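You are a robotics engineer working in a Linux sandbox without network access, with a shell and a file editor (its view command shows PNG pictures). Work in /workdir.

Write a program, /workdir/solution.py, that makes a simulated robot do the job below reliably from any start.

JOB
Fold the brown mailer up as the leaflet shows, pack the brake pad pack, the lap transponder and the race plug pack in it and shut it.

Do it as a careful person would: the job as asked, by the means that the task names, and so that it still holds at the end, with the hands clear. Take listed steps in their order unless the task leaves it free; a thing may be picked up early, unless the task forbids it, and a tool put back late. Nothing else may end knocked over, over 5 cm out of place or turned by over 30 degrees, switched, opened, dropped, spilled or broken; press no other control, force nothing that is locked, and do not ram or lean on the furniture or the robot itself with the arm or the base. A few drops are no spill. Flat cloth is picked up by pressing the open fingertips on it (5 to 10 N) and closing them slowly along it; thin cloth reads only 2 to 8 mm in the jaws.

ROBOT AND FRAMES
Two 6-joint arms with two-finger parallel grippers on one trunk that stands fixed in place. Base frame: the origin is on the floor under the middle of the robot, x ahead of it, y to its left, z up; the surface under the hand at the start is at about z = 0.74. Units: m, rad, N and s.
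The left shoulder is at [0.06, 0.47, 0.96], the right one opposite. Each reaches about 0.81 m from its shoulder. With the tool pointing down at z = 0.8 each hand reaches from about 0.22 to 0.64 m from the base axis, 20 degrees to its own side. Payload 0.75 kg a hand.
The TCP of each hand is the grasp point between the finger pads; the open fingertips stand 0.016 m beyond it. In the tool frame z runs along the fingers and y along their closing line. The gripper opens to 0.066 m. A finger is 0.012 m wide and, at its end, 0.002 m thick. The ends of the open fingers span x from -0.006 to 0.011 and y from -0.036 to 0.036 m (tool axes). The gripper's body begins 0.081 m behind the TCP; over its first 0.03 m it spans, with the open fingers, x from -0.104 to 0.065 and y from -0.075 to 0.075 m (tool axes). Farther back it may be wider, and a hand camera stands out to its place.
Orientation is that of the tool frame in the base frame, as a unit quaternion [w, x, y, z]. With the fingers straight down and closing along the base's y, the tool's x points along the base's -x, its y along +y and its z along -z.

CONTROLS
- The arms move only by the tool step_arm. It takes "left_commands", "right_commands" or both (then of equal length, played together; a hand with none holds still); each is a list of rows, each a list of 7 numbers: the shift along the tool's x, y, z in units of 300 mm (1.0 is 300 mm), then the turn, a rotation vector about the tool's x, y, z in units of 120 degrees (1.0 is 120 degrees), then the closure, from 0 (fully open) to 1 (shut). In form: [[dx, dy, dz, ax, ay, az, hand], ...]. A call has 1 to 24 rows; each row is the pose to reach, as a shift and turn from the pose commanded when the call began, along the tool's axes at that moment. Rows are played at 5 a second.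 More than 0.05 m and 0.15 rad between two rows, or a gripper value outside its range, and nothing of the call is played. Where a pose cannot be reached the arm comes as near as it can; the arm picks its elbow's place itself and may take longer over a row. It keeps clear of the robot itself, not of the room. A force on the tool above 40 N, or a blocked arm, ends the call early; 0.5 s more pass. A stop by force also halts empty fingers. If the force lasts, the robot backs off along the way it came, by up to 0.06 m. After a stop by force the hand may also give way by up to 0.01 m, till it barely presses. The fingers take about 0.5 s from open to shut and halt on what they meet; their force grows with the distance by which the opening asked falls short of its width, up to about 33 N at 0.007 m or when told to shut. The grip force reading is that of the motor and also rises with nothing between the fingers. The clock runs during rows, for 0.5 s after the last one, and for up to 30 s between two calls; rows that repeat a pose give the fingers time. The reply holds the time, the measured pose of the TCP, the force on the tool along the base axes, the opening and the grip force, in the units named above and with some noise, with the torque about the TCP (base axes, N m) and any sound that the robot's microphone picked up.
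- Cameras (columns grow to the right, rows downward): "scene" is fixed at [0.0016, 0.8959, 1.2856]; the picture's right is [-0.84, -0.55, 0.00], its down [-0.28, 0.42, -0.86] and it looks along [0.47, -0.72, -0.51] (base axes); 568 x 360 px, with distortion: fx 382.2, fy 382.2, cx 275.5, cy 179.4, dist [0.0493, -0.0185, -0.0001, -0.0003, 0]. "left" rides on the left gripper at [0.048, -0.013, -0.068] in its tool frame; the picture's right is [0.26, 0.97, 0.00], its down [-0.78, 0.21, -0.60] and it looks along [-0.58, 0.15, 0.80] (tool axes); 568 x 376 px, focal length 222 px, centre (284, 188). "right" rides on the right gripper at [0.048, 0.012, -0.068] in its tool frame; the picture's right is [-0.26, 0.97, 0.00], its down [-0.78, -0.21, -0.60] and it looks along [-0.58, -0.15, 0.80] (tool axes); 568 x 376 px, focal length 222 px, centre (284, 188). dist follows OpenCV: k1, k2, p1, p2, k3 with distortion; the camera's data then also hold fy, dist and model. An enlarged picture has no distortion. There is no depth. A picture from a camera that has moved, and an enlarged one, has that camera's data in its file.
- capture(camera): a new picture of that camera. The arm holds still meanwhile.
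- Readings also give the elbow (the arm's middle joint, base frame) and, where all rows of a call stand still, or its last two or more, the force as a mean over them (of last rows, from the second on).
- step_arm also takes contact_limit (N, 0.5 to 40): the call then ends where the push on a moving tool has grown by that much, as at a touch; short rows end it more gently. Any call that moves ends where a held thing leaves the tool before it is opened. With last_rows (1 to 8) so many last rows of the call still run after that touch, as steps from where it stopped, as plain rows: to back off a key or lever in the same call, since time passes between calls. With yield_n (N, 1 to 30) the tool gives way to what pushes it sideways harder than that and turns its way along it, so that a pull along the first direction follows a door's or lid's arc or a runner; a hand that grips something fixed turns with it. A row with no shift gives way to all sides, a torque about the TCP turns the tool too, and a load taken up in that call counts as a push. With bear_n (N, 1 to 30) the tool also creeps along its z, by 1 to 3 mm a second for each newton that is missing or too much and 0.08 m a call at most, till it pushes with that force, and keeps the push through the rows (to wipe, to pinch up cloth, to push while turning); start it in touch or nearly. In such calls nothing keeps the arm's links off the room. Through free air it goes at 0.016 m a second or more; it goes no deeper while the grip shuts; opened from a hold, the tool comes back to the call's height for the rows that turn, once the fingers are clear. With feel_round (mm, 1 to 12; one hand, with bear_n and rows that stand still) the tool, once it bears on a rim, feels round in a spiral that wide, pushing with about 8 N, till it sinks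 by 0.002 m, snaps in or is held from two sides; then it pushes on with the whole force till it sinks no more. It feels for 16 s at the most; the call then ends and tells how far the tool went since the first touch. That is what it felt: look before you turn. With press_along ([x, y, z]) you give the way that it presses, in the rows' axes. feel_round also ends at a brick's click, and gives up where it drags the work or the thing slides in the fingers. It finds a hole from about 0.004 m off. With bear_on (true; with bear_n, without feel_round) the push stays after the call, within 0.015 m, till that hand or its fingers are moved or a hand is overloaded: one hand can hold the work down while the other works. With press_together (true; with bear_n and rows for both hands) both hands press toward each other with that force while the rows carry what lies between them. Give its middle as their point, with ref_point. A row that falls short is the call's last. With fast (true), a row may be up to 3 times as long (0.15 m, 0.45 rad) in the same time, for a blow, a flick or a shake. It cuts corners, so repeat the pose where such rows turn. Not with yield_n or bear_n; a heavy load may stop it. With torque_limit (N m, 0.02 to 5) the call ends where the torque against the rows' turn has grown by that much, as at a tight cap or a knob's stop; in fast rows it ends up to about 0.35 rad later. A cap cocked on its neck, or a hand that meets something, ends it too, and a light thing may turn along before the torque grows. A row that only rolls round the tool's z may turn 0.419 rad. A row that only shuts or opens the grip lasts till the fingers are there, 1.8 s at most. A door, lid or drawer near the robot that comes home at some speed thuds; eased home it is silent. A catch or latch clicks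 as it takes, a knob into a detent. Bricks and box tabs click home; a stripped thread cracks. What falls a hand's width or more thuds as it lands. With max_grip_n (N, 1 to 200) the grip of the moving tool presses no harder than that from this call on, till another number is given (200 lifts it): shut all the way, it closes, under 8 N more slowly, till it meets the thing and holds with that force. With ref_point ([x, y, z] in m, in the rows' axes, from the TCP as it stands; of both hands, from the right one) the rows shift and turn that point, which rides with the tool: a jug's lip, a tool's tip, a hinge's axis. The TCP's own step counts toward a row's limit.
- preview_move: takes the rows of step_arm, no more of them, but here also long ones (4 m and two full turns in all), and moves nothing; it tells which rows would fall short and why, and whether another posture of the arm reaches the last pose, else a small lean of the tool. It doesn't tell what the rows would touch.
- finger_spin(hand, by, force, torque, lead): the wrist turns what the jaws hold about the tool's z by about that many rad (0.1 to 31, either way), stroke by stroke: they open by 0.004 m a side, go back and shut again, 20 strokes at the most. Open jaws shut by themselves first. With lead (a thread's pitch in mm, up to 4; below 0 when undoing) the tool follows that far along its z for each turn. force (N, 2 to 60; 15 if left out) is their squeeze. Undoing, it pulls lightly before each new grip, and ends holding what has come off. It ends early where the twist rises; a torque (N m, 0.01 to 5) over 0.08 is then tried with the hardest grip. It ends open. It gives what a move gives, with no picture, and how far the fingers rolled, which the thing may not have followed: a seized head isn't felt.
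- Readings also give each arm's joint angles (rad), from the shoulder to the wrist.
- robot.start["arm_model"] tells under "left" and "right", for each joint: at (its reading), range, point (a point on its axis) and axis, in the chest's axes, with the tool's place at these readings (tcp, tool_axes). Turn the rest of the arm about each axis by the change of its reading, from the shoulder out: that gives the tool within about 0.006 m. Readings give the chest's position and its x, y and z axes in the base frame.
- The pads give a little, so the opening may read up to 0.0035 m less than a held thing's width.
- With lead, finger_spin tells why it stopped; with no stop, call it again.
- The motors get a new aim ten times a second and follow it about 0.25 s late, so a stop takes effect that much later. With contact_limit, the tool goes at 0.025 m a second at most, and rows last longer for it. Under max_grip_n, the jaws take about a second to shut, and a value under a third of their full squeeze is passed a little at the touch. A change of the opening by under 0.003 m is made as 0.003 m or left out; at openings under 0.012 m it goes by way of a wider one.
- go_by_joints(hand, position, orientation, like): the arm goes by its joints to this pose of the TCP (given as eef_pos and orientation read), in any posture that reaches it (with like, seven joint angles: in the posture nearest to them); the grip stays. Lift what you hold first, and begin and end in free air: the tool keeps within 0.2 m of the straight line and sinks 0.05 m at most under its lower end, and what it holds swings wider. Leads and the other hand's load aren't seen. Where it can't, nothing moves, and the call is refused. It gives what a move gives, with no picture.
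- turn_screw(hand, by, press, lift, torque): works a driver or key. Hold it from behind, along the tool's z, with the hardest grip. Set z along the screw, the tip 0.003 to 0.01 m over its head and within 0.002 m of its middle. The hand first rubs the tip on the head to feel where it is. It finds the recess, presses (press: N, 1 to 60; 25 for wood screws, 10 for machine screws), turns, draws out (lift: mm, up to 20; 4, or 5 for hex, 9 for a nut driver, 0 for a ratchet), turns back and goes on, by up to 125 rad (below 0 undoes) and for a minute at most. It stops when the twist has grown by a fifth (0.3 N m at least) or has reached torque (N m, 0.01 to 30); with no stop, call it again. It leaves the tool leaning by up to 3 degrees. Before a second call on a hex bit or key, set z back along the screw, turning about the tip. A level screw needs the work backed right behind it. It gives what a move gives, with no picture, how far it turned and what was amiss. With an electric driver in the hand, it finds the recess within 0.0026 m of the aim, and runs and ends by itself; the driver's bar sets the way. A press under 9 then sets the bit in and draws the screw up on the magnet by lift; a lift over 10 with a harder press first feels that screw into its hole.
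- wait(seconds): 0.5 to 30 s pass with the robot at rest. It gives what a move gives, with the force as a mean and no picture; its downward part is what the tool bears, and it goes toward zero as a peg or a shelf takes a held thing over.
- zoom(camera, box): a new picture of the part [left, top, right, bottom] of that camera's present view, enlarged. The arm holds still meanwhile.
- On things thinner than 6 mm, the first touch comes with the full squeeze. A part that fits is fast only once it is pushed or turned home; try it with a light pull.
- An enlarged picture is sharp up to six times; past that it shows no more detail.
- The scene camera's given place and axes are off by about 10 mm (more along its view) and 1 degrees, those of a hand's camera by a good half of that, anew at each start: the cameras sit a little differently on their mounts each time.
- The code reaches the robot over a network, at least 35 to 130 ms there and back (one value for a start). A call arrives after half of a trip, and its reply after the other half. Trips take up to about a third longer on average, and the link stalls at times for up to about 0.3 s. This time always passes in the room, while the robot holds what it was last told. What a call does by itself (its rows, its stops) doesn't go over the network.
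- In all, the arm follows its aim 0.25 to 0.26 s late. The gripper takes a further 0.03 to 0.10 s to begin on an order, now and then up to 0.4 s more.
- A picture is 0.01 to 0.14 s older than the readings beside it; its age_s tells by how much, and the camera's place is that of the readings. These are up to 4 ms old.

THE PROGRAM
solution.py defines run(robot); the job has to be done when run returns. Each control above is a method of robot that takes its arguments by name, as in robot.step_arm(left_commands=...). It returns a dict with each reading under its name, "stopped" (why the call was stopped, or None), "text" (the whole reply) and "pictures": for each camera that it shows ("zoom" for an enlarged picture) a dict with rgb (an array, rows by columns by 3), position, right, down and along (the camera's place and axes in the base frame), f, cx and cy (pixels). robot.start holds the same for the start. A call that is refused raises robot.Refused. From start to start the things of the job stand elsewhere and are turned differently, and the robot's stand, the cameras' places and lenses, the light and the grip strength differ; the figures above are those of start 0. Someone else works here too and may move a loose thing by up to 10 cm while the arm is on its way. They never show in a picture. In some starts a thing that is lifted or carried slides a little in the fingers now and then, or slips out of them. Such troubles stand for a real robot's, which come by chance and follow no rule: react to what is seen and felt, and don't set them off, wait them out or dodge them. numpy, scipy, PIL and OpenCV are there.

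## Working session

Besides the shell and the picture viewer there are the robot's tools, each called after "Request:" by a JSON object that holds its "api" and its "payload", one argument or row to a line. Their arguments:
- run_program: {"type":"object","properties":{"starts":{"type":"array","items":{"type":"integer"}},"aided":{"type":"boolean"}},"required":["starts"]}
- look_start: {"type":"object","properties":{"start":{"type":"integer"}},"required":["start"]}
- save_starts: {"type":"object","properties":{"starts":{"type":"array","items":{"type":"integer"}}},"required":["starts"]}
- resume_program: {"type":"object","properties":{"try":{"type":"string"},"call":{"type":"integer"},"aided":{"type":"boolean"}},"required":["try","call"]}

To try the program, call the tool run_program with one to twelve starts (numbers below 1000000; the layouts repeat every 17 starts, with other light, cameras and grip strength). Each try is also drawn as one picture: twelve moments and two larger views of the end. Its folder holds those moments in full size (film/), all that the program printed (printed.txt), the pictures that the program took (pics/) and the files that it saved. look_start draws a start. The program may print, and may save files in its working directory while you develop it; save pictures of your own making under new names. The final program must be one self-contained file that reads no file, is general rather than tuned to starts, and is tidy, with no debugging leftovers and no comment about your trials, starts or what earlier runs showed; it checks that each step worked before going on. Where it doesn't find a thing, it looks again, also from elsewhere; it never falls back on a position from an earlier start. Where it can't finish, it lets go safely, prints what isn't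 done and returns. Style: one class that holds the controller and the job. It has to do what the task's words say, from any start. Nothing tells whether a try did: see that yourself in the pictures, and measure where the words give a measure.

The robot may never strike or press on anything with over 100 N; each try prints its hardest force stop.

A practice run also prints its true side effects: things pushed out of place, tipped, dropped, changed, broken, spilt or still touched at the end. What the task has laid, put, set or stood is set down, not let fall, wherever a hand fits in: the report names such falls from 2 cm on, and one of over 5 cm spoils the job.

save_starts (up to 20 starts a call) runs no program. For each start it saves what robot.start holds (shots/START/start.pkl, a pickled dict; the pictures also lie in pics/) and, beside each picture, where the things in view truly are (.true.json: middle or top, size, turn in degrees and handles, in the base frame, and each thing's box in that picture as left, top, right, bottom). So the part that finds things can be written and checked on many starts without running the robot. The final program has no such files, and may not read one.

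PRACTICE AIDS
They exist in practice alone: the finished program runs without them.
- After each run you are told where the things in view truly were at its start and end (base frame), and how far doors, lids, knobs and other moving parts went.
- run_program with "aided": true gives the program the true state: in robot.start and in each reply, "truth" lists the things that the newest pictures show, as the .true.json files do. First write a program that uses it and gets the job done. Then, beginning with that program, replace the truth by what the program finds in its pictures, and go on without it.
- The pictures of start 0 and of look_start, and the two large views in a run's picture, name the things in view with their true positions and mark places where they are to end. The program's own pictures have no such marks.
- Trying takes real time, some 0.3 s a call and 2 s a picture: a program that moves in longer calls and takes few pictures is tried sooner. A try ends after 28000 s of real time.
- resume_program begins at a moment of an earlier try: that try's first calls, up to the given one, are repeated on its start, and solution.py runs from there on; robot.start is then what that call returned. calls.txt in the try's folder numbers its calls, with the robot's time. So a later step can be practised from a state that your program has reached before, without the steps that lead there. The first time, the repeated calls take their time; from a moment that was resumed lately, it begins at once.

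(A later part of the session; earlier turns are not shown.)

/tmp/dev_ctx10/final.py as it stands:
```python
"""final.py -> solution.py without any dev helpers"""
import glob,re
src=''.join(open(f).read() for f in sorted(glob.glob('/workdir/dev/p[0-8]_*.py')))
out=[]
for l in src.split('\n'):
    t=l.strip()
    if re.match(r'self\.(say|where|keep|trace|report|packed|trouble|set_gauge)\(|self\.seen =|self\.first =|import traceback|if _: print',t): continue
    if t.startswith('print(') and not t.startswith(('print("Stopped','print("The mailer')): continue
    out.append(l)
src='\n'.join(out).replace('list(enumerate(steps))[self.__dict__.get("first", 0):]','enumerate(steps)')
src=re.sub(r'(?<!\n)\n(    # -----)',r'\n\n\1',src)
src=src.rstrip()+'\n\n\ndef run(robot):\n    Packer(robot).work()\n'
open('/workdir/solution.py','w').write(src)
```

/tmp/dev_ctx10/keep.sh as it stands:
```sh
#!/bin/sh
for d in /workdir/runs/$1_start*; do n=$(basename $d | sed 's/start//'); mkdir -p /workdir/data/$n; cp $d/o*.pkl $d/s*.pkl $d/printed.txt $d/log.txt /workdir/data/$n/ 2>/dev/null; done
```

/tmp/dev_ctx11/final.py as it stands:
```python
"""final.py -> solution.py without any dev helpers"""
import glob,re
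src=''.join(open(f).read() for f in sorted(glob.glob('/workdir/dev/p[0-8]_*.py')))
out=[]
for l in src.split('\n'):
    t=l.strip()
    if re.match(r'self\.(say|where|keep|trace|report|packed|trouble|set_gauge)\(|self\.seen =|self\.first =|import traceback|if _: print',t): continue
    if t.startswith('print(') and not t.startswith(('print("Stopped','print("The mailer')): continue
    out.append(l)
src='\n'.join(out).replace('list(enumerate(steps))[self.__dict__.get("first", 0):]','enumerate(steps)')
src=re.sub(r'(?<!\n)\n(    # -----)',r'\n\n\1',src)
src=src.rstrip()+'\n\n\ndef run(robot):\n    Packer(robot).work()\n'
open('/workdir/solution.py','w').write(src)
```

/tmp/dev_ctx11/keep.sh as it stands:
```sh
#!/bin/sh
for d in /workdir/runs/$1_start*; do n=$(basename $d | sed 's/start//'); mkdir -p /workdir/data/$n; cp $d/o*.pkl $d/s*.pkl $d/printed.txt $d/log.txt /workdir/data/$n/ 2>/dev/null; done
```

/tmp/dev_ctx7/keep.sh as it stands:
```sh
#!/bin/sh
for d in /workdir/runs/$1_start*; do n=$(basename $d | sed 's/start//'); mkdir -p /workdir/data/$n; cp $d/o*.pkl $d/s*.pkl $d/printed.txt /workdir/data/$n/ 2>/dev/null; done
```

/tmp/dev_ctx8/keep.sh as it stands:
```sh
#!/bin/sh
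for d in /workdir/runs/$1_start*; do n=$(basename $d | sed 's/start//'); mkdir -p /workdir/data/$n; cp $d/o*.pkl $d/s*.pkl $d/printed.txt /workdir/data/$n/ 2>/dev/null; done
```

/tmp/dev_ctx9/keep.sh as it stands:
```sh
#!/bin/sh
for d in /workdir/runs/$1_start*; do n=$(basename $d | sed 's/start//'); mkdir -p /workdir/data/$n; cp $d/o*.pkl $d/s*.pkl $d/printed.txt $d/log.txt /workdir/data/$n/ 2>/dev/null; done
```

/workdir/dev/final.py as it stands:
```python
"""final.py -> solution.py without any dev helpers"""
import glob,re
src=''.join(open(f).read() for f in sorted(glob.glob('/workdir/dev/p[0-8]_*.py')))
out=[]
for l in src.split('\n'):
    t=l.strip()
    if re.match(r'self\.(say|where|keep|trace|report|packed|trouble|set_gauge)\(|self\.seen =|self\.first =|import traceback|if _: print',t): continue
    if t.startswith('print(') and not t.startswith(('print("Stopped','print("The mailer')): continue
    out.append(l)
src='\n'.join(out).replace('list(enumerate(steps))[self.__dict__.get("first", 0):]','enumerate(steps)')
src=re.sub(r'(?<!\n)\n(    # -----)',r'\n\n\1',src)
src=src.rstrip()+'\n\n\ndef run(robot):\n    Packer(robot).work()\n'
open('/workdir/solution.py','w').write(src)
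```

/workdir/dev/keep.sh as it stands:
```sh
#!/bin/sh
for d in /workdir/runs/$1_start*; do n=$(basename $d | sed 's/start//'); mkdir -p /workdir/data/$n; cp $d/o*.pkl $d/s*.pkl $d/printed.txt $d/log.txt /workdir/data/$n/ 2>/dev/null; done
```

```bash
cd /workdir && sh dev/keep.sh 069; for d in data/069_*; do echo $d $(grep -A1 "wings over" $d/log.txt | grep obs | grep -o "[LR]W=[0-9()]*" | tr '\n' ' ') $(grep "packed" $d/log.txt | grep race | tail -1) $(grep -c AGAIN $d/log.txt) $(grep sounds $d/log.txt | cut -c1-12); done
```

```text
data/069_204 LW=90(86) RW=93 packed brake [-43. 3. 11.] 90 t0; lap t [44. 6. 12.] 91 t0; race [ 4. 3. 14.] 91 t0; 0 sounds 1 sounds 1
data/069_205 LW=94 RW=95(92) packed brake [-44. 3. 11.] -90 t0; lap t [44. 8. 12.] -90 t0; race [ 3. 3. 14.] -89 t0; 0 sounds 0 sounds 0
data/069_206 LW=96(94) RW=93 packed brake [-44. 5. 11.] 89 t0; lap t [44. 3. 12.] 90 t0; race [ 4. 3. 14.] -91 t0; 0 sounds 0 sounds 0
data/069_207 LW=94 RW=91 packed brake [-42. 3. 11.] -91 t0; lap t [45. 5. 12.] 92 t0; race [ 4. 3. 14.] 91 t0; 0 sounds 0 sounds 0
data/069_208 LW=92 RW=92 packed brake [-41. 4. 11.] 269 t0; lap t [45. 4. 12.] 91 t0; race [ 5. 2. 14.] 92 t0; 0 sounds 0 sounds 0
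data/069_209 LW=91 RW=92 packed brake [-44. 7. 11.] 89 t0; lap t [45. 5. 12.] 91 t0; race [ 4. 5. 14.] 90 t0; 0 sounds 0 sounds 0
data/069_210 LW=94 RW=94 packed brake [-41. 5. 11.] 89 t0; lap t [44. 6. 12.] 91 t0; race [ 5. 4. 14.] 269 t0; 0 sounds 0 sounds 0
data/069_211 LW=92(90) RW=94 packed brake [-44. 2. 11.] 88 t0; lap t [42. 3. 12.] 91 t0; race [ 5. 4. 14.] -90 t0; 0 sounds 0 sounds 0
data/069_212 LW=95 RW=93 packed brake [-43. 2. 11.] 270 t0; lap t [44. 6. 12.] -90 t0; race [ 3. 3. 14.] 90 t0; 0 sounds 0 sounds 0
```

View /workdir/runs/069_start211/film.png

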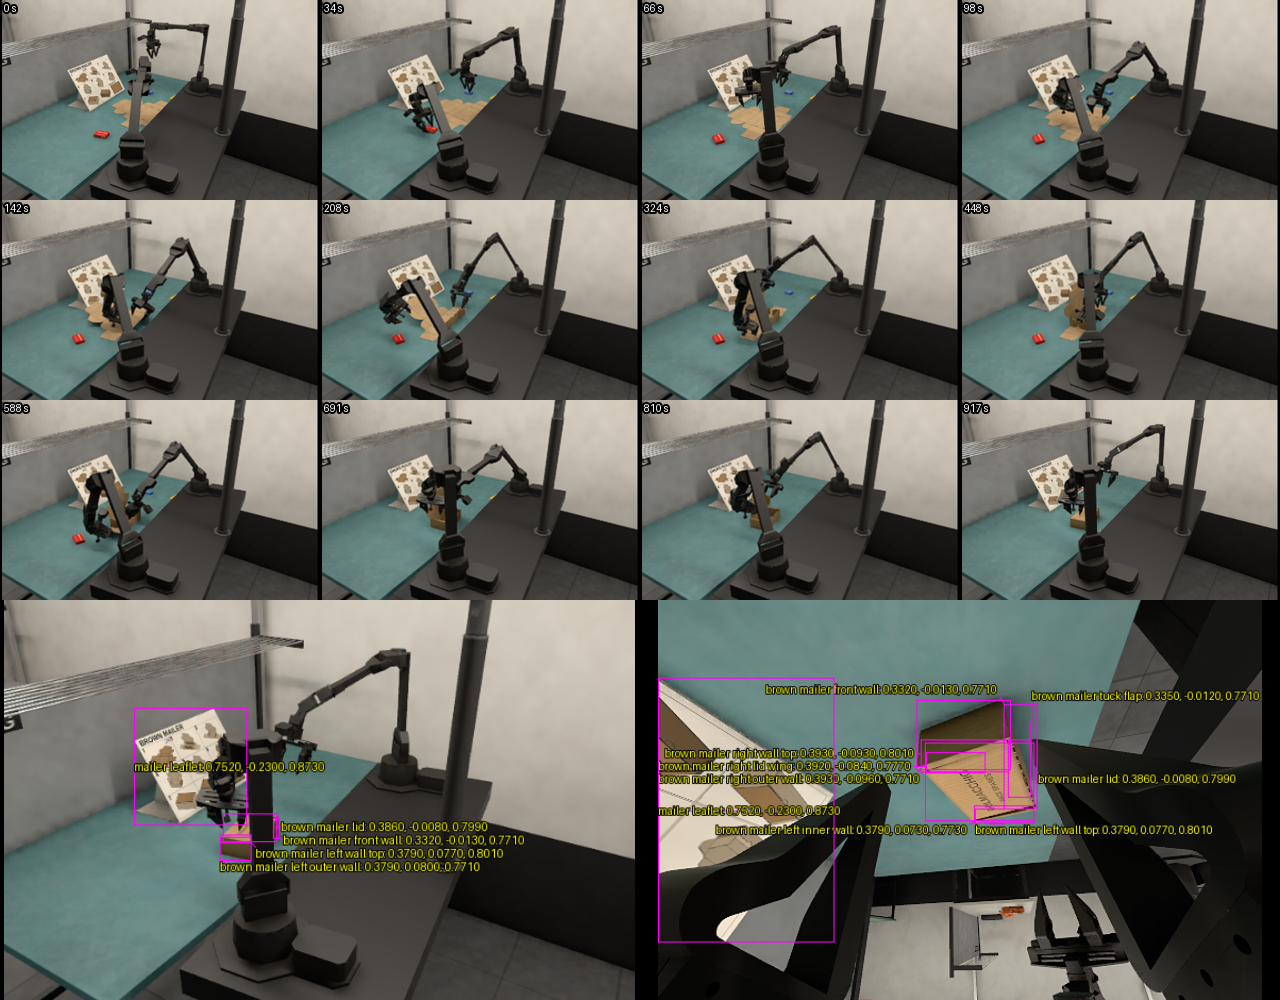

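```bash
cd /workdir && python3 dev/final.py && python3 dev/lint.py; wc -l solution.py; grep -n "print\|truth\|pickle\|open(\|traceback\|__dict__\|robot\.n\|\.first" solution.py; awk 'length>130' solution.py | wc -l; tail -45 solution.py; grep -n "#" solution.py
```

```text
bad call hold 1622
bad call come 1657
bad call hold 1917
unused __init__
unused run
2049 solution.py
1556:        footprint = [self.at(u + a * (width - 8), b * (length - 8), 0)[:2]
1558:        ground, held = 1000 * self.ground(name, np.array(footprint)), 1000 * (self.grip_place(name, BENCH)[2] - TABLE)
2043:                print("Stopped: %s. Not done: %s." % (reason, "; ".join(name for name, _ in steps[number:])))
2045:        print("The mailer is folded, packed and shut.")
0
        self.slide_to(BENCH + [0.002, 0, 0], (0.0065, 0.015, 0.05))

    def fold_all_ears(self):
        for hand in HANDS[::-1]:
            self.fold_ears(hand)

    def fold_sides(self):
        for hand in HANDS[::-1]:
            self.fold_side(hand)
            self.centre_box(hand)

    def let_go(self):
        """Eases each arm, puts back what it carries, opens its fingers and draws it back."""
        for hand in HANDS:
            with suppress(Stuck, Slipped, self.robot.Refused):
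                self.jump(hand, *self.tip(hand))
                if self.carried and self.carried[0] == hand:
                    tip, axes, q = self.taken_from
                    self.move(hand, np.r_[self.goal[hand][0][:2], TABLE + 0.105])
                    self.jump(hand, tip + 0.1 * UP, axes, q)
                    self.move(hand, tip, speed=0.05)
            closure = max(1 - (self.reading[hand + "_gripper_width"] + 0.015) / FULL_OPEN, 0.0)
            away = self.tip(hand)[1][2] - UP
            rows = [[*map(float, away * s), 0, 0, 0, closure] for s in np.clip(np.arange(-3, 7) * 0.03, 0, 1)]
            with suppress(self.robot.Refused):
                self.robot.step_arm(**{hand + "_commands": rows})

    def work(self):
        """Does the steps in their order; where one cannot be finished, lets go and tells what is left."""
        steps = [("laying the blank out", self.lay_out), ("the front and back walls", self.fold_walls),
                 ("the ears", self.fold_all_ears), ("the side walls", self.fold_sides),
                 *(("packing the " + name, partial(self.pack, name)) for name in THINGS),
                 ("the lid's wings", self.fold_wings), ("shutting the lid", self.shut)]
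        for number, (_, step) in enumerate(steps):
            try:
                step()
            except (Stuck, self.robot.Refused) as reason:
                self.let_go()
                print("Stopped: %s. Not done: %s." % (reason, "; ".join(name for name, _ in steps[number:])))
                return
        print("The mailer is folded, packed and shut.")


def run(robot):
    Packer(robot).work()
36:# The part of the table that the blank and the hands sweep while folding, and where the blank can be pressed to slide it.
44:# Poses to look from, for the left hand: place, azimuth, tilt and roll.
51:# How the ears are pushed: their side of the floor, the fingertip's heights and the tool's slants along the way.
55:# The things to pack: length, width and height.
58:# Where along the floor each thing goes, and how far the fingers slant towards the side wall to get it there.
61:# The arm: shoulder places, links, joint ranges and how the soft joints behave.
78:# The hand cameras on their mounts, in the tool frame.
86:# The right half of the blank: for each panel its parent, hinge point, hinge axis and outline.
360:    # ---------------------------------------------------------------- the arms
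578:    # ---------------------------------------------------------------- the cameras
626:    # ---------------------------------------------------------------- the mailer's frame
641:    # ---------------------------------------------------------------- finding the flat blank
796:            # The errors change with posture, so a later fit relies on this one only in part.
802:    # ---------------------------------------------------------------- seeing how far the mailer is folded
945:    # ---------------------------------------------------------------- getting ready
1102:    # ---------------------------------------------------------------- moves on the mailer
1278:    # ---------------------------------------------------------------- the things to pack
1576:    # ---------------------------------------------------------------- front and back walls
1695:    # ---------------------------------------------------------------- ears and side walls
1847:    # ---------------------------------------------------------------- the lid
1987:    # ---------------------------------------------------------------- the job
```

```bash
cd /workdir && cat dev/p2_see.py dev/p3_start.py
```

```text
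    # ---------------------------------------------------------------- the cameras

    def view_of(self, camera, picture):
        """A picture with all that is needed to place its camera."""
        view = {k: picture[k] for k in ("f", "fy", "cx", "cy", "dist") if k in picture}
        axes = Rotation.from_matrix(np.c_[picture["right"], picture["down"], picture["along"]]).as_matrix()
        image = cv2.GaussianBlur(picture["rgb"].astype(np.float32), (0, 0), 0.6)
        if camera not in self.balance:
            table = self.colours(image)[1]
            tint = np.median(image[table], 0) if table.sum() > 2000 else TABLE_TINT
            self.balance[camera] = np.float32(TABLE_TINT / tint * tint[1])
        view.update(camera=camera, given=(np.array(picture["position"]), axes), image=image * self.balance[camera])
        if camera in HANDS:
            tool = axes @ Rotation.from_matrix(MOUNT[camera][1]).as_matrix().T
            read = view["given"][0] - tool @ MOUNT[camera][0], tool
            q = solve_joints(camera, *read, self.joints(camera))
            view.update(q=q, torque=weight_torque(camera, q), read=read, gap=self.reading[camera + "_gripper_width"])
        return self.posed(view)

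    def posed(self, view, error=None):
        """Sets the camera's corrected place and axes in a view."""
        camera, (at, axes) = view["camera"], view["given"]
        if camera == "scene":
            e = self.scene_error if error is None else error
            view.update(at=at + e[:3], axes=turn(e[3:]) @ axes)
            return view
        e = self.error[camera] if error is None else error
        tcp, tool = self.true_tool(camera, view["q"], e, view["torque"])
        read_tcp, read_tool = view["read"]
        view.update(at=tcp + tool @ (read_tool.T @ (at - read_tcp) + e[9:12]),
                    axes=tool @ turn(e[12:15]) @ read_tool.T @ axes, tool=(tcp, tool))
        return view

    def look(self, camera, box=None):
        if box is None:
            reply = self.robot.capture(camera=camera)
        else:
            reply = self.robot.zoom(camera=camera, box=[int(b) for b in box])
        self.seen = reply; self.replies = self.__dict__.get("replies", [])[-2:] + [reply]
        return self.view_of(camera, reply["pictures"][camera if box is None else "zoom"])

    @staticmethod
    def colours(image):
        """Masks of card colour and of table colour."""
        r, g, b = np.moveaxis(np.nan_to_num(image) + 1.0, -1, 0)
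        card = (r > 1.17 * b) & (r > 0.99 * g) & (r < 1.5 * g) & (r < 2.6 * b) & (r > 55)
        table = (g > 1.12 * r) & (b > 1.03 * r) & (b < 1.35 * g) & (g > 35)
        return card, table

    # ---------------------------------------------------------------- the mailer's frame

    def frame(self, place=None):
        x, y, yaw = self.place if place is None else place
        return np.array([x, y, TABLE]), rz(yaw)

    def at(self, u, v, w):
        """A place on the mailer in the base frame."""
        origin, axes = self.frame()
        return origin + axes @ np.array([u, v, w], float) / 1000

    def local(self, point):
        origin, axes = self.frame()
        return (point - origin) @ axes * 1000

    # ---------------------------------------------------------------- finding the flat blank

    def find_blank(self, views):
        """Matches the blank's shape against the card and table colours seen on the table top."""
        cell = 0.005
        xs, ys = np.arange(-0.2, 1.1, cell), np.arange(-0.8, 0.8, cell)
        grid = np.stack([*np.meshgrid(xs, ys, indexing="ij"), np.full((len(xs), len(ys)), TABLE)], -1)
        evidence = np.zeros(grid.shape[:2], np.float32)
        for view in views:
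            pixels, depth = project(view, grid)
            card, table = self.colours(sample(view["image"], pixels))
            evidence += (card * 1.0 - table) * (depth > 0.05)
        evidence = np.clip(evidence, -1, 1)
        best = (-np.inf, None)
        for yaw in np.radians(np.arange(0, 360, 3)):
            shape = np.zeros((125, 125), np.uint8)
            for _, _, _, outline in PANELS.values():
                corners = np.array(outline) @ rz(yaw)[:2, :2].T / (1000 * cell) + 62
                cv2.fillPoly(shape, [np.round(corners[:, ::-1] * 16).astype(np.int32)], 1, shift=4)
            template = 2.0 * shape - cv2.dilate(shape, np.ones((11, 11), np.uint8))
            score = cv2.matchTemplate(evidence, template.astype(np.float32), cv2.TM_CCORR) / np.abs(template).sum()
            i, j = np.unravel_index(score.argmax(), score.shape)
            if score[i, j] > best[0]:
                best = (score[i, j], np.array([xs[i + 62], ys[j + 62], wrap(yaw)]))
        return best

    def finger_mask(self, view, margin=0.003, hands=None):
        """Where fingers lie in a picture: the camera's own, or those of the hands that took these other pictures."""
        mask = np.zeros(view["image"].shape[:2], np.uint8)
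        for hand in hands or [view][:view["camera"] in HANDS]:
            tcp, tool = hand["tool"]
            for side in (-1, 1):
                finger = np.array([(x + np.sign(x) * margin, side * (hand["gap"] / 2 + y + d * margin), z)
                                   for z, xs, ys in ((0.016 + margin, (-0.003, 0.008), (0, 0.002)),
                                                     (-0.035, (-0.02, 0.022), (0.005, 0.026)),
                                                     (-0.06, (-0.025, 0.028), (0.007, 0.028)))
                                   for x in xs for y, d in zip(ys, (-1, 1))])
                paint(mask, view, tcp + finger @ tool.T)
        return mask > 0

    def scan(self, view, points, normals, reach):
        """Image profiles across model edges: the offsets along them, their pixels and colours, and their directions."""
        pixels, depth = project(view, points)
        along = project(view, points + 1e-4 * normals[1])[0] - pixels
        across = unit(np.c_[along[:, 1], -along[:, 0]] + 1e-12)
        scale = ((project(view, points + 1e-4 * normals[0])[0] - pixels) * across).sum(1) / 1e-4
        across *= np.sign(scale)[:, None]
        width = np.clip(reach * view["f"] / np.maximum(depth, 0.02), 1.5, 45)
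        span = np.ceil(np.percentile(width[depth > 0.02], 90) if (depth > 0.02).any() else 2)
        offsets = np.arange(-span - 3, span + 3.1, 0.5)
        profile = sample(view["image"], pixels[:, None] + offsets[None, :, None] * across[:, None])
        return offsets, pixels, profile, across, width, (depth > 0.02) & (np.abs(scale) * depth / view["f"] > 0.2)

    @staticmethod
    def peaks(strength, offsets, width):
        """The offset of the strongest edge in each profile, to a part of a pixel, and its strength."""
        strength = np.nan_to_num(strength)
        rows = np.arange(len(strength))
        best = np.clip((strength * (np.abs(offsets) <= width[:, None])).argmax(1), 1, len(offsets) - 2)
        a, b, c = strength[rows, best - 1], strength[rows, best], strength[rows, best + 1]
        shift = np.clip(0.5 * (a - c) / np.minimum(a - 2 * b + c, -1e-6), -1, 1)
        return offsets[best] + 0.5 * shift, np.where((b >= a) & (b >= c), b, 0)

    def match_blank(self, view, edges, reach):
        """Finds the flat blank's edges near where the model puts them."""
        origin, axes = self.frame()
        out = edges[1] @ axes.T
        offsets, pixels, profile, across, width, usable = self.scan(
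            view, origin + edges[0] @ axes.T, (out, np.cross([0, 0, 1], out)), reach)
        red = profile[..., 0]
        card = self.colours(profile[:, 1:-11])[0] & ~self.colours(profile[:, 9:-3])[0] | \
            self.colours(profile[:, 1:-11])[0] & (red[:, 9:-3] < 0.7 * red[:, 1:-11])
        shift, strength = self.peaks(card * (red[:, 5:-7] - red[:, 7:-5]) / (red[:, 1:-11] + 10), offsets[6:-6], width)
        found = pixels + across * shift[:, None]
        usable &= (strength > 0.06) & ~(sample(self.finger_mask(view).astype(np.float32), found) != 0)
        return np.flatnonzero(usable), found[usable], across[usable]

    def finger_edges(self, gap):
        """Points on the fingertips' outlines in the tool frame, with the directions along them and out of them."""
        points, along, out = [], [], []
        for side in (-1, 1):
            near, far = np.array([0.008, gap / 2 - 0.0001, 0.016]), np.array([-0.002, gap / 2 - 0.0001, 0.016])
            for a, d, away in ((near + [0.0004, 0.0028, -0.002], [0.0051, 0.0116, -0.026], [1, 0.3, 0.3]),
                               (far + [-0.0007, 0.0002, -0.002], [-0.0099, 0.0028, -0.028], [0, -1, 0]),
                               (near - [0.0015, 0, 0], [-0.007, 0, 0], [0, -1, 0.3])):
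                for s in np.linspace(0, 1, 10):
                    points.append((a + s * np.array(d)) * [1, side, 1])
                    along.append(unit(d) * [1, side, 1])
                    out.append(unit(away) * [1, side, 1])
        return np.array(points), np.array(along), np.array(out)

    def match_fingers(self, view, reach):
        tcp, tool = view["tool"]
        points, along, out = self.finger_edges(view["gap"])
        offsets, pixels, profile, across, width, usable = self.scan(
            view, tcp + points @ tool.T, (out @ tool.T, along @ tool.T), reach)
        light = profile[..., 1]
        dark = light[:, :-12] < 0.62 * light[:, 12:]
        shift, strength = self.peaks(dark * (light[:, 7:-5] - light[:, 5:-7]), offsets[6:-6], width)
        usable &= strength > 6
        return points[usable], (pixels + across * shift[:, None])[usable], across[usable]

    def find_mount(self, view):
        """A first estimate of the hand camera's shift on its mount, from where its open fingers appear."""
        hand = view["camera"]
        light = np.log(view["image"][..., 1] + 12)
        tcp, tool = view["tool"]
        points, along, out = self.finger_edges(view["gap"])
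        world = tcp + points @ tool.T
        pixels = project(view, world)[0]
        tangent = project(view, world + 1e-4 * along @ tool.T)[0] - pixels
        across = unit(np.c_[tangent[:, 1], -tangent[:, 0]])
        across *= np.sign(((project(view, world + 1e-4 * out @ tool.T)[0] - pixels) * across).sum(1))[:, None]
        best = np.zeros(3)
        for step, count, width in ((0.0015, 11, 3.0), (0.0005, 4, 1.5)):
            steps = np.arange(-count, count + 1) * step
            shifts = best + np.stack(np.meshgrid(steps, steps, steps), -1).reshape(-1, 3)
            pixels = project(view, world[None] - (shifts @ tool.T)[:, None])[0]
            width *= view["f"] / 222
            contrast = np.nan_to_num(sample(light, pixels + width * across) - sample(light, pixels - width * across))
            best = shifts[np.clip(contrast, -0.5, 0.7).sum(1).argmax()]
        self.error[hand][9:12] += best

    def calibrate(self, views, finger_views=(), reaches=(0.016, 0.01, 0.006, 0.003, 0.002), keep=False):
        """Fits the blank's place and the errors of the arms and cameras to the edges in the pictures."""
        edges = blank_edges()
        mean, information = self.belief
        part = {"left": slice(3, 21), "right": slice(21, 39), "scene": slice(39, 45)}
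        x = np.r_[self.place, self.error["left"], self.error["right"], self.scene_error]
        for reach in reaches:
            matches = [(v, False, self.match_blank(self.posed(v), edges, reach)) for v in views]
            matches += [(v, True, self.match_fingers(self.posed(v), min(reach / 4, 0.002))) for v in finger_views]

            def miss(values, view, fingers, match):
                self.posed(view, values[part[view["camera"]]])
                origin, axes = view["tool"] if fingers else self.frame(values[:3])
                points = origin + (match[0] if fingers else edges[0][match[0]]) @ axes.T
                return ((project(view, points)[0] - match[1]) * match[2]).sum(1)

            for _ in range(4):
                normal, gradient = information.copy(), information @ (x - mean)
                for view, fingers, match in matches:
                    if len(match[0]) < 8:
                        continue
                    free = np.r_[0:3, part[view["camera"]]]
                    r = miss(x, view, fingers, match)
                    slope = np.array([miss(x + 1e-5 * np.eye(45)[k], view, fingers, match) - r for k in free]).T / 1e-5
                    noise = max(0.5, reach * 250)
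                    weight = 1 / (1 + (r / noise) ** 2) / (noise ** 2 * max(len(r) / 25, 1))
                    normal[np.ix_(free, free)] += slope.T @ (slope * weight[:, None])
                    gradient[free] += slope.T @ (r * weight)
                x = x - np.linalg.solve(normal, gradient)
            self.place, self.scene_error = x[:3].copy(), x[39:].copy()
            self.error = {h: x[part[h]].copy() for h in HANDS}
        if keep:
            # The errors change with posture, so a later fit relies on this one only in part.
            learnt = normal - normal[:, :3] @ np.linalg.solve(normal[:3, :3], normal[:3])
            self.belief = x, 0.75 * information + 0.25 * learnt
        self.goal = {h: self.tip(h) for h in HANDS}
        return [(len(m[0]), float(np.median(np.abs(miss(x, v, f, m)))) if len(m[0]) else np.inf) for v, f, m in matches]


    # ---------------------------------------------------------------- getting ready

    def look_round(self, poses):
        """Pictures of both hand cameras from several arm postures, and close ones of the fingers."""
        views, fingers = [], []
        for k, (x, y, z, towards, tilt, roll) in enumerate(poses):
            axes = {h: lean(SIDE[h] * towards, tilt, SIDE[h] * roll) for h in HANDS}
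            self.play(free=True, **{h: self.line(h, [x, -SIDE[h] * y, z], axes[h], FULL_OPEN) for h in HANDS})
            views += [self.look(h) for h in HANDS]
            if k == 2:
                fingers = [self.look(h, [164, 105, 404, 264]) for h in HANDS]
        return views + [self.look("scene")], fingers

    def survey(self, poses):
        """Finds the flat blank and calibrates the arms and cameras on it."""
        for _ in range(3):
            views, fingers = self.look_round(poses)
            before = self.belief, self.error, self.scene_error
            score, self.place = self.find_blank(views[-5:])
            fits = self.calibrate(views, fingers, keep=True)
            print("survey %.2f" % score, " ".join("%d/%.2f" % f for f in fits))
            self.keep("survey", views)
            if score > 0.4 and sum(count > 40 and miss > 1.2 for count, miss in fits[:len(views)]) < 2:
                return views
            self.belief, self.error, self.scene_error = before
        raise Stuck("the flat mailer was not found")

    def begin(self):
        """Takes a first estimate from the pictures of the start, then looks over the whole table."""
        pictures = self.robot.start["pictures"]
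        views = [self.view_of(camera, pictures[camera]) for camera in ("scene", *HANDS)]
        self.overview = views[0]
        for view in views[1:]:
            self.find_mount(view)
            self.posed(view)
        score, self.place = self.find_blank(views)
        if score > 0.4:
            self.calibrate(views, views[1:])
        for hand in sorted(HANDS, key=lambda h: -SIDE[h] * self.tip(h)[0][1]):
            self.jump(hand, [0.33, -SIDE[hand] * 0.3, 0.98], lean(0, 0))
        views = self.survey(WIDE_LOOKS)
        for name in THINGS:
            self.locate(name, views)
        self.map_table(views)

    def map_table(self, views):
        """Finds the table's rim, and how far each of its cells is from that rim or anything on it, and from the leaflet."""
        table, paper, close = np.zeros((3, *GRID.shape[:2]))
        for view in views:
            pixels, depth = project(view, GRID)
            colour = np.nan_to_num(sample(view["image"], pixels)) * (depth > 0.05)[..., None]
            seen = self.colours(colour)[1]
            table += seen * (0.5 if view["camera"] == "scene" else 1)
            if seen.any() and view["camera"] in HANDS:
                paper += (colour.min(-1) > np.median(colour[seen][:, 1])) & (colour.min(-1) > 0.8 * colour.max(-1)) & ~seen
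                close += (2 * seen - 1) * colour.any(-1) * (sample(np.float32(self.finger_mask(view)), pixels) == 0)
        free = np.uint8(table > paper)
        shapes = [placed(self.place, np.array(panel[3]) / 1000) for panel in PANELS.values()]
        for shape in shapes + [corners(THINGS[name], place)[:, :2] for name, place in self.things.items()]:
            cells = cv2.convexHull(np.int32(np.round((shape - GRID[0, 0, :2]) / CELL)[:, ::-1]))
            cv2.polylines(cv2.fillConvexPoly(free, cells, 1), [cells], True, 1, 2)
        free = cv2.morphologyEx(free, cv2.MORPH_CLOSE, np.ones((3, 3), np.uint8))
        _, labels, stats, _ = cv2.connectedComponentsWithStats(1 - free)
        free[stats[labels, cv2.CC_STAT_AREA] < 200] = 1
        rim = cv2.convexHull(cv2.findNonZero(cv2.morphologyEx(np.uint8(close > 0), cv2.MORPH_OPEN, np.ones((9, 9), np.uint8))))
        self.table_rim = np.float32(GRID[rim[:, 0, 1], rim[:, 0, 0], :2])
        self.table_room = cv2.distanceTransform(free & cv2.fillConvexPoly(np.zeros_like(free), rim, 1), cv2.DIST_L2, 5) * CELL
        self.leaflet_room = cv2.distanceTransform(free | (GRID[..., 0] < 0.48), cv2.DIST_L2, 5) * CELL

    def choose_bench(self):
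        """The place nearest to the bench where the flat blank is clear of the leaflet and leaves room for a finger in front."""
        rim = blank_edges(10.0)[0]

        def cost(place):
            on_leaflet = np.maximum(0.013 - room(self.leaflet_room, placed(place, rim)), 0).sum()
            off_table = max(0.009 - cv2.pointPolygonTest(self.table_rim, placed(place, [0, -0.113]), True), 0)
            return np.abs(place - BENCH) @ [1, 0.5, 0.12] + 30 * (on_leaflet + off_table)

        changes = product(np.arange(-2, 6) * 0.005, np.arange(-3, 4) * 0.011, np.radians(np.arange(-21, 22, 3)))
        return min((BENCH + change for change in changes), key=cost)

    def way_to(self, goal):
        """Places along which the mailer can slide to a goal, drawn back as far as the leaflet needs."""
        rim, middle = blank_edges(10.0)[0], BLANK_MIDDLE
        if self.angles["back"] > 60:
            rim, middle = rim[np.abs(rim[:, 1]) < 0.06], np.zeros(2)
        ends = np.array([placed(self.place, middle), placed(goal, middle)])
        yaws = self.place[2] + np.linspace(0, wrap(goal[2] - self.place[2]), 30)
        direct = np.array([[*placed(np.r_[centre, yaw], -middle), yaw] for centre, yaw in zip(np.linspace(*ends, 30), yaws)])
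        needed = min(0.012, *(room(self.leaflet_room, placed(place, rim)).min() - 0.001 for place in direct[[0, -1]]))
        back = next((back for back in np.arange(0, 0.06, 0.005)
                     if all(room(self.leaflet_room, placed(p - [back, 0, 0], rim)).min() >= needed for p in direct)), 0.03)
        way = np.vstack([direct[0], direct - [back, 0, 0], direct[-1]])
        length = np.r_[0, np.cumsum(np.linalg.norm(np.diff(way, axis=0) * [1, 1, 0.2], axis=1) + 1e-9)]
        steps = np.linspace(0, length[-1], int(length[-1] / 0.007) + 3)
        return np.array([np.interp(steps, length, column) for column in way.T]).T

    def press_tracks(self, way):
        """The tracks of points on the mailer that the hands, or at need one hand, can press on over the first part of a way."""
        points = PRESS_POINTS if self.angles["back"] < 60 else np.array([(-0.18, 0), (0.18, 0)])
        tracks = np.array([placed(place, points) for place in way])
        usable, ahead = {}, tracks[..., 0] + 0.025 * unit(np.gradient(tracks, axis=0) + 1e-9)[..., 0]
        for hand in HANDS:
            wrist = np.linalg.norm(tracks - [0, SIDE[hand] * 0.1] - SHOULDER[hand][:2], axis=2)
            clear = np.minimum(room(self.table_room, tracks), room(self.leaflet_room, tracks) - 0.04).reshape(wrist.shape)
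            usable[hand] = (wrist > 0.2) & (wrist < 0.565) & (tracks[..., 0] > 0.268) & (ahead > 0.258) & (clear > 0.012)
        apart = tracks[:, :, None, 1] - tracks[:, None, :, 1]
        lasting = np.cumprod(usable["left"][:, :, None] & usable["right"][:, None] & (apart > 0.17), 0)
        worth = lasting.sum(0) + (lasting * np.minimum(apart, 0.36)).mean(0)
        left, right = np.unravel_index(worth.argmax(), worth.shape)
        count = lasting[:, left, right].sum()
        if count >= min(4, len(way)):
            return {"left": tracks[:count, left], "right": tracks[:count, right]}
        for point, hand in product(np.linalg.norm(points - BLANK_MIDDLE, axis=1).argsort(), HANDS):
            if usable[hand][:9, point].all():
                return {hand: tracks[:9, point]}
        raise Stuck("the mailer lies out of reach")

    def lies_at(self, goal, within):
        return bool(np.all(np.abs([*(goal - self.place)[:2], wrap(goal[2] - self.place[2])]) < within))

    def slide_to(self, goal, within):
        """Slides the mailer over the table under a fingertip of each hand. It lags behind them, so this takes several goes."""
        axes = {hand: lean(SIDE[hand] * 90, 28) for hand in HANDS}
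        for attempt in range(18):
            if self.lies_at(goal, np.multiply(within, max(1, attempt / 8))):
                return
            way = self.way_to(goal)
            if self.make_room(way):
                self.overlook()
                way = self.way_to(goal)
            tracks = {hand: np.c_[track, np.full(len(track), TABLE + CARD / 1000)] - self.toe(axes[hand], 0.012)
                      for hand, track in self.press_tracks(way[:30]).items()}
            for hand in set(HANDS) - set(tracks):
                self.withdraw(hand)
            self.play(free=True, **{h: self.line(h, tips[0] + 0.07 * UP, axes[h], 0.012) for h, tips in tracks.items()})
            travel, rows = {hand: np.linalg.norm(tips[-1] - tips[0]) for hand, tips in tracks.items()}, {}
            for hand, tips in tracks.items():
                force = 5 + 9 * travel[hand] / max(travel.values())
                slide = [dict(tip=b, push=force * (0.5 * unit(b - a) - UP)) for a, b in zip(tips, tips[1:])]
                down = [dict(tip=tips[0] + 0.008 * UP), dict(tip=tips[0], speed=0.03), dict(push=-force * UP)]
                up = [dict(push=-force * UP), dict(), dict(tip=tips[-1] + 0.07 * UP, speed=0.08)]
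                rows[hand] = self.route(hand, down + slide + slide[-1:] + up)
            self.play(**rows)
            self.place = way[len(tips) - 1]
            self.overlook()
            print("slid", list(tracks), len(tips), len(way), (self.place - way[len(tips) - 1]).round(4))
        raise Stuck("the mailer could not be slid into place")

    def overlook(self):
        """Finds the mailer anew from above."""
        if self.angles["back"] > 60:
            self.park(*HANDS)
            self.observe()
            return
        views = self.look_round([(0.37, 0.16, 0.93, 50, 15, 0)])[0]
        self.place = self.find_blank(views)[1]
        self.calibrate(views)
        self.notice_moves(views)
```

Request:
{"api": "run_program", "payload": {
  "starts": [1012,1013,1014,1015,1016,1017,1018,1019,1020,1021]
}}

```text
start 1012: the program ran to its end; ended at 887 s after 471 calls; force stops 0; side effects: none; picture: runs/070_start1012/film.png
truly, at the start (base frame, m): brown mailer middle [0.289, -0.092, 0.741], turned -91.0 degrees; brake pad pack middle [0.464, 0.287, 0.748], turned 44.0 degrees; brown mailer inside top [0.293, -0.092, 0.743], turned -91.0 degrees; lap transponder middle [0.386, -0.411, 0.749], turned -176.0 degrees; race plug pack middle [0.273, -0.49, 0.751], turned -62.0 degrees; brown mailer right inner wall middle [0.286, -0.275, 0.741], turned to 0.0 degrees (shut 90.0, open 0.0); brown mailer right wall top middle [0.287, -0.243, 0.741], turned to 0.0 degrees (shut 90.0, open 0.0); brown mailer right outer wall middle [0.287, -0.21, 0.741], turned to -0.0 degrees (shut 90.0, open 0.0); brown mailer right back ear middle [0.37, -0.202, 0.741], turned to 0.0 degrees (shut 90.0, open 0.0); brown mailer right front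 ear middle [0.205, -0.199, 0.741], turned to -0.0 degrees (shut 90.0, open 0.0); brown mailer left outer wall middle [0.291, 0.026, 0.741], turned to -0.0 degrees (shut 90.0, open 0.0); brown mailer left wall top middle [0.292, 0.059, 0.741], turned to 0.0 degrees (shut 90.0, open 0.0); brown mailer left front ear middle [0.209, 0.018, 0.741], turned to -0.0 degrees (shut 90.0, open 0.0); brown mailer left back ear middle [0.373, 0.016, 0.741], turned to 0.0 degrees (shut 90.0, open 0.0); brown mailer left inner wall middle [0.293, 0.091, 0.741], turned to 0.0 degrees (shut 90.0, open 0.0); brown mailer right lid wing middle [0.454, -0.193, 0.741], turned to 0.0 degrees (shut 90.0, open 0.0)
truly, at the end (base frame, m): brown mailer middle [0.374, -0.001, 0.741], turned -90.0 degrees; brown mailer left wall top middle [0.375, 0.084, 0.801], turned to 80.9 degrees (shut 90.0, open 0.0); brown mailer right wall top middle [0.374, -0.086, 0.801], turned to 80.4 degrees (shut 90.0, open 0.0); brown mailer left outer wall middle [0.375, 0.088, 0.771], turned to 89.6 degrees (shut 90.0, open 0.0); brown mailer left inner wall middle [0.375, 0.081, 0.773], turned to 98.3 degrees (shut 90.0, open 0.0); brown mailer right outer wall middle [0.374, -0.089, 0.771], turned to 89.6 degrees (shut 90.0, open 0.0); brown mailer left lid wing middle [0.375, 0.075, 0.777], turned to 93.5 degrees (shut 90.0, open 0.0); brown mailer right inner wall middle [0.374, -0.082, 0.773], turned to 98.8 degrees (shut 90.0, open 0.0); brown mailer lid middle [0.375, -0.001, 0.798], turned to 91.3 degrees (shut 90.0, open 0.0); brown mailer front wall middle [0.32, -0.001, 0.771], turned to 89.3 degrees (shut 90.0, open 0.0); brown mailer tuck flap middle [0.323, -0.001, 0.77], turned to 88.3 degrees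 (shut 90.0, open 0.0); brown mailer back wall middle [0.428, -0.001, 0.771], turned to 91.2 degrees (shut 90.0, open 0.0)
truly, parts that move: brown mailer right inner wall turns from 90 (shut) to 0 (open) degrees: 0 at the start, 0 to 110.9 on the way, 98.8 at the end; brown mailer right wall top turns from 90 (shut) to 0 (open) degrees: 0 at the start, -0.5 to 97.6 on the way, 80.4 at the end; brown mailer right outer wall turns from 90 (shut) to 0 (open) degrees: -0 at the start, -0 to 90.4 on the way, 89.6 at the end; brown mailer right back ear turns from 90 (shut) to 0 (open) degrees: 0 at the start, -25.1 to 160.4 on the way, 89.5 at the end; brown mailer right front ear turns from 90 (shut) to 0 (open) degrees: -0 at the start, -28.8 to 158.6 on the way, 89.5 at the end; brown mailer left outer wall turns from 90 (shut) to 0 (open) degrees: -0 at the start, -0 to 90.4 on the way, 89.6 at the end; brown mailer left wall top turns from 90 (shut) to 0 (open) degrees: 0 at the start, -0.4 to 98.5 on the way, 80.9 at the end; brown mailer left front ear turns from 90 (shut) to 0 (open) degrees: -0 at the start, -28.8 to 160.4 on the way, 89.7 at the end
The mailer is folded, packed and shut.

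start 1013: the program ran to its end; ended at 947 s after 501 calls; force stops 0; side effects: none; picture: runs/070_start1013/film.png
truly, at the start (base frame, m): brown mailer middle [0.313, 0.008, 0.741], turned -106.0 degrees; brake pad pack middle [0.423, 0.289, 0.748], turned 158.0 degrees; brown mailer inside top [0.316, 0.007, 0.743], turned -106.0 degrees; lap transponder middle [0.517, -0.174, 0.749], turned -13.0 degrees; race plug pack middle [0.397, -0.292, 0.751], turned 153.0 degrees; brown mailer left outer wall middle [0.346, 0.122, 0.741], turned to -0.0 degrees (shut 90.0, open 0.0); brown mailer left wall top middle [0.355, 0.153, 0.741], turned to 0.0 degrees (shut 90.0, open 0.0); brown mailer left back ear middle [0.422, 0.089, 0.741], turned to 0.0 degrees (shut 90.0, open 0.0); brown mailer left front ear middle [0.264, 0.136, 0.741], turned to -0.0 degrees (shut 90.0, open 0.0); brown mailer left inner wall middle [0.364, 0.184, 0.741], turned to 0.0 degrees (shut 90.0, open 0.0); brown mailer back wall middle [0.393, -0.015, 0.741], turned to -0.0 degrees (shut 90.0, open 0.0); brown mailer front wall middle [0.233, 0.032, 0.741], turned to 0.0 degrees (shut 90.0, open 0.0); brown mailer left lid wing middle [0.5, 0.056, 0.741], turned to 0.0 degrees (shut 90.0, open 0.0); brown mailer right wall top middle [0.27, -0.137, 0.741], turned to 0.0 degrees (shut 90.0, open 0.0); brown mailer right back ear middle [0.361, -0.119, 0.741], turned to 0.0 degrees (shut 90.0, open 0.0); brown mailer right outer wall middle [0.28, -0.105, 0.741], turned to -0.0 degrees (shut 90.0, open 0.0)
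truly, at the end (base frame, m): brown mailer middle [0.377, -0.006, 0.741], turned -90.0 degrees; brown mailer left wall top middle [0.378, 0.079, 0.801], turned to 81.3 degrees (shut 90.0, open 0.0); brown mailer right wall top middle [0.377, -0.092, 0.801], turned to 81.6 degrees (shut 90.0, open 0.0); brown mailer left outer wall middle [0.378, 0.082, 0.771], turned to 89.6 degrees (shut 90.0, open 0.0); brown mailer left lid wing middle [0.378, 0.07, 0.778], turned to 92.1 degrees (shut 90.0, open 0.0); brown mailer right outer wall middle [0.377, -0.095, 0.771], turned to 89.6 degrees (shut 90.0, open 0.0); brown mailer left inner wall middle [0.378, 0.075, 0.773], turned to 97.9 degrees (shut 90.0, open 0.0); brown mailer right lid wing middle [0.378, -0.083, 0.778], turned to 92.4 degrees (shut 90.0, open 0.0); brown mailer right inner wall middle [0.377, -0.088, 0.773], turned to 97.6 degrees (shut 90.0, open 0.0); brown mailer lid middle [0.378, -0.006, 0.799], turned to 90.3 degrees (shut 90.0, open 0.0); brown mailer tuck flap middle [0.326, -0.006, 0.772], turned to 89.3 degrees (shut 90.0, open 0.0); brown mailer front wall middle [0.323, -0.006, 0.771], turned to 89.2 degrees (shut 90.0, open 0.0); brown mailer back wall middle [0.431, -0.007, 0.771], turned to 91.2 degrees (shut 90.0, open 0.0); mailer leaflet middle [0.739, -0.04, 0.873], turned -100.0 degrees
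truly, parts that move: brown mailer left outer wall turns from 90 (shut) to 0 (open) degrees: -0 at the start, -0 to 90.5 on the way, 89.6 at the end; brown mailer left wall top turns from 90 (shut) to 0 (open) degrees: 0 at the start, -0.5 to 98.9 on the way, 81.3 at the end; brown mailer left back ear turns from 90 (shut) to 0 (open) degrees: 0 at the start, -28.7 to 159.4 on the way, 89.5 at the end; brown mailer left front ear turns from 90 (shut) to 0 (open) degrees: -0 at the start, -39.7 to 161.6 on the way, 89.5 at the end; brown mailer left inner wall turns from 90 (shut) to 0 (open) degrees: 0 at the start, 0 to 101.2 on the way, 97.9 at the end; brown mailer back wall turns from 90 (shut) to 0 (open) degrees: -0 at the start, -0 to 148.6 on the way, 91.2 at the end; brown mailer front wall turns from 90 (shut) to 0 (open) degrees: 0 at the start, -0.1 to 149.7 on the way, 89.2 at the end; brown mailer left lid wing turns from 90 (shut) to 0 (open) degrees: 0 at the start, -0.5 to 155.9 on the way, 92.1 at the end
The mailer is folded, packed and shut.

start 1014: the program ran to its end; ended at 853 s after 470 calls; force stops 0; side effects: none; picture: runs/070_start1014/film.png
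truly, at the start (base frame, m): brown mailer middle [0.362, 0.023, 0.741], turned -63.0 degrees; brake pad pack middle [0.442, 0.347, 0.748], turned -152.0 degrees; brown mailer inside top [0.366, 0.025, 0.743], turned -63.0 degrees; lap transponder middle [0.511, -0.215, 0.749], turned -81.0 degrees; race plug pack middle [0.331, -0.394, 0.751], turned -152.0 degrees; brown mailer right front ear middle [0.338, -0.111, 0.741], turned to -0.0 degrees (shut 90.0, open 0.0); brown mailer left front ear middle [0.24, 0.083, 0.741], turned to -0.0 degrees (shut 90.0, open 0.0); brown mailer left outer wall middle [0.309, 0.128, 0.741], turned to -0.0 degrees (shut 90.0, open 0.0); brown mailer right wall top middle [0.431, -0.112, 0.741], turned to 0.0 degrees (shut 90.0, open 0.0); brown mailer right outer wall middle [0.416, -0.082, 0.741], turned to -0.0 degrees (shut 90.0, open 0.0); brown mailer right inner wall middle [0.445, -0.14, 0.741], turned to 0.0 degrees (shut 90.0, open 0.0); brown mailer front wall middle [0.288, -0.015, 0.741], turned to 0.0 degrees (shut 90.0, open 0.0); brown mailer left wall top middle [0.294, 0.157, 0.741], turned to 0.0 degrees (shut 90.0, open 0.0); brown mailer left inner wall middle [0.279, 0.186, 0.741], turned to 0.0 degrees (shut 90.0, open 0.0); brown mailer left back ear middle [0.386, 0.157, 0.741], turned to 0.0 degrees (shut 90.0, open 0.0); brown mailer back wall middle [0.437, 0.061, 0.741], turned to -0.0 degrees (shut 90.0, open 0.0)
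truly, at the end (base frame, m): brown mailer middle [0.377, -0.002, 0.741], turned -88.0 degrees; brown mailer left wall top middle [0.374, 0.083, 0.801], turned to 81.1 degrees (shut 90.0, open 0.0); brown mailer right wall top middle [0.38, -0.088, 0.801], turned to 80.8 degrees (shut 90.0, open 0.0); brown mailer left outer wall middle [0.374, 0.086, 0.771], turned to 89.6 degrees (shut 90.0, open 0.0); brown mailer left inner wall middle [0.374, 0.079, 0.773], turned to 98.2 degrees (shut 90.0, open 0.0); brown mailer right outer wall middle [0.38, -0.091, 0.771], turned to 89.6 degrees (shut 90.0, open 0.0); brown mailer right inner wall middle [0.38, -0.084, 0.773], turned to 98.5 degrees (shut 90.0, open 0.0); brown mailer lid middle [0.378, -0.002, 0.798], turned to 91.2 degrees (shut 90.0, open 0.0); brown mailer front wall middle [0.323, -0.004, 0.771], turned to 89.2 degrees (shut 90.0, open 0.0); brown mailer tuck flap middle [0.326, -0.004, 0.77], turned to 88.3 degrees (shut 90.0, open 0.0); brown mailer back wall middle [0.431, -0.001, 0.771], turned to 91.2 degrees (shut 90.0, open 0.0)
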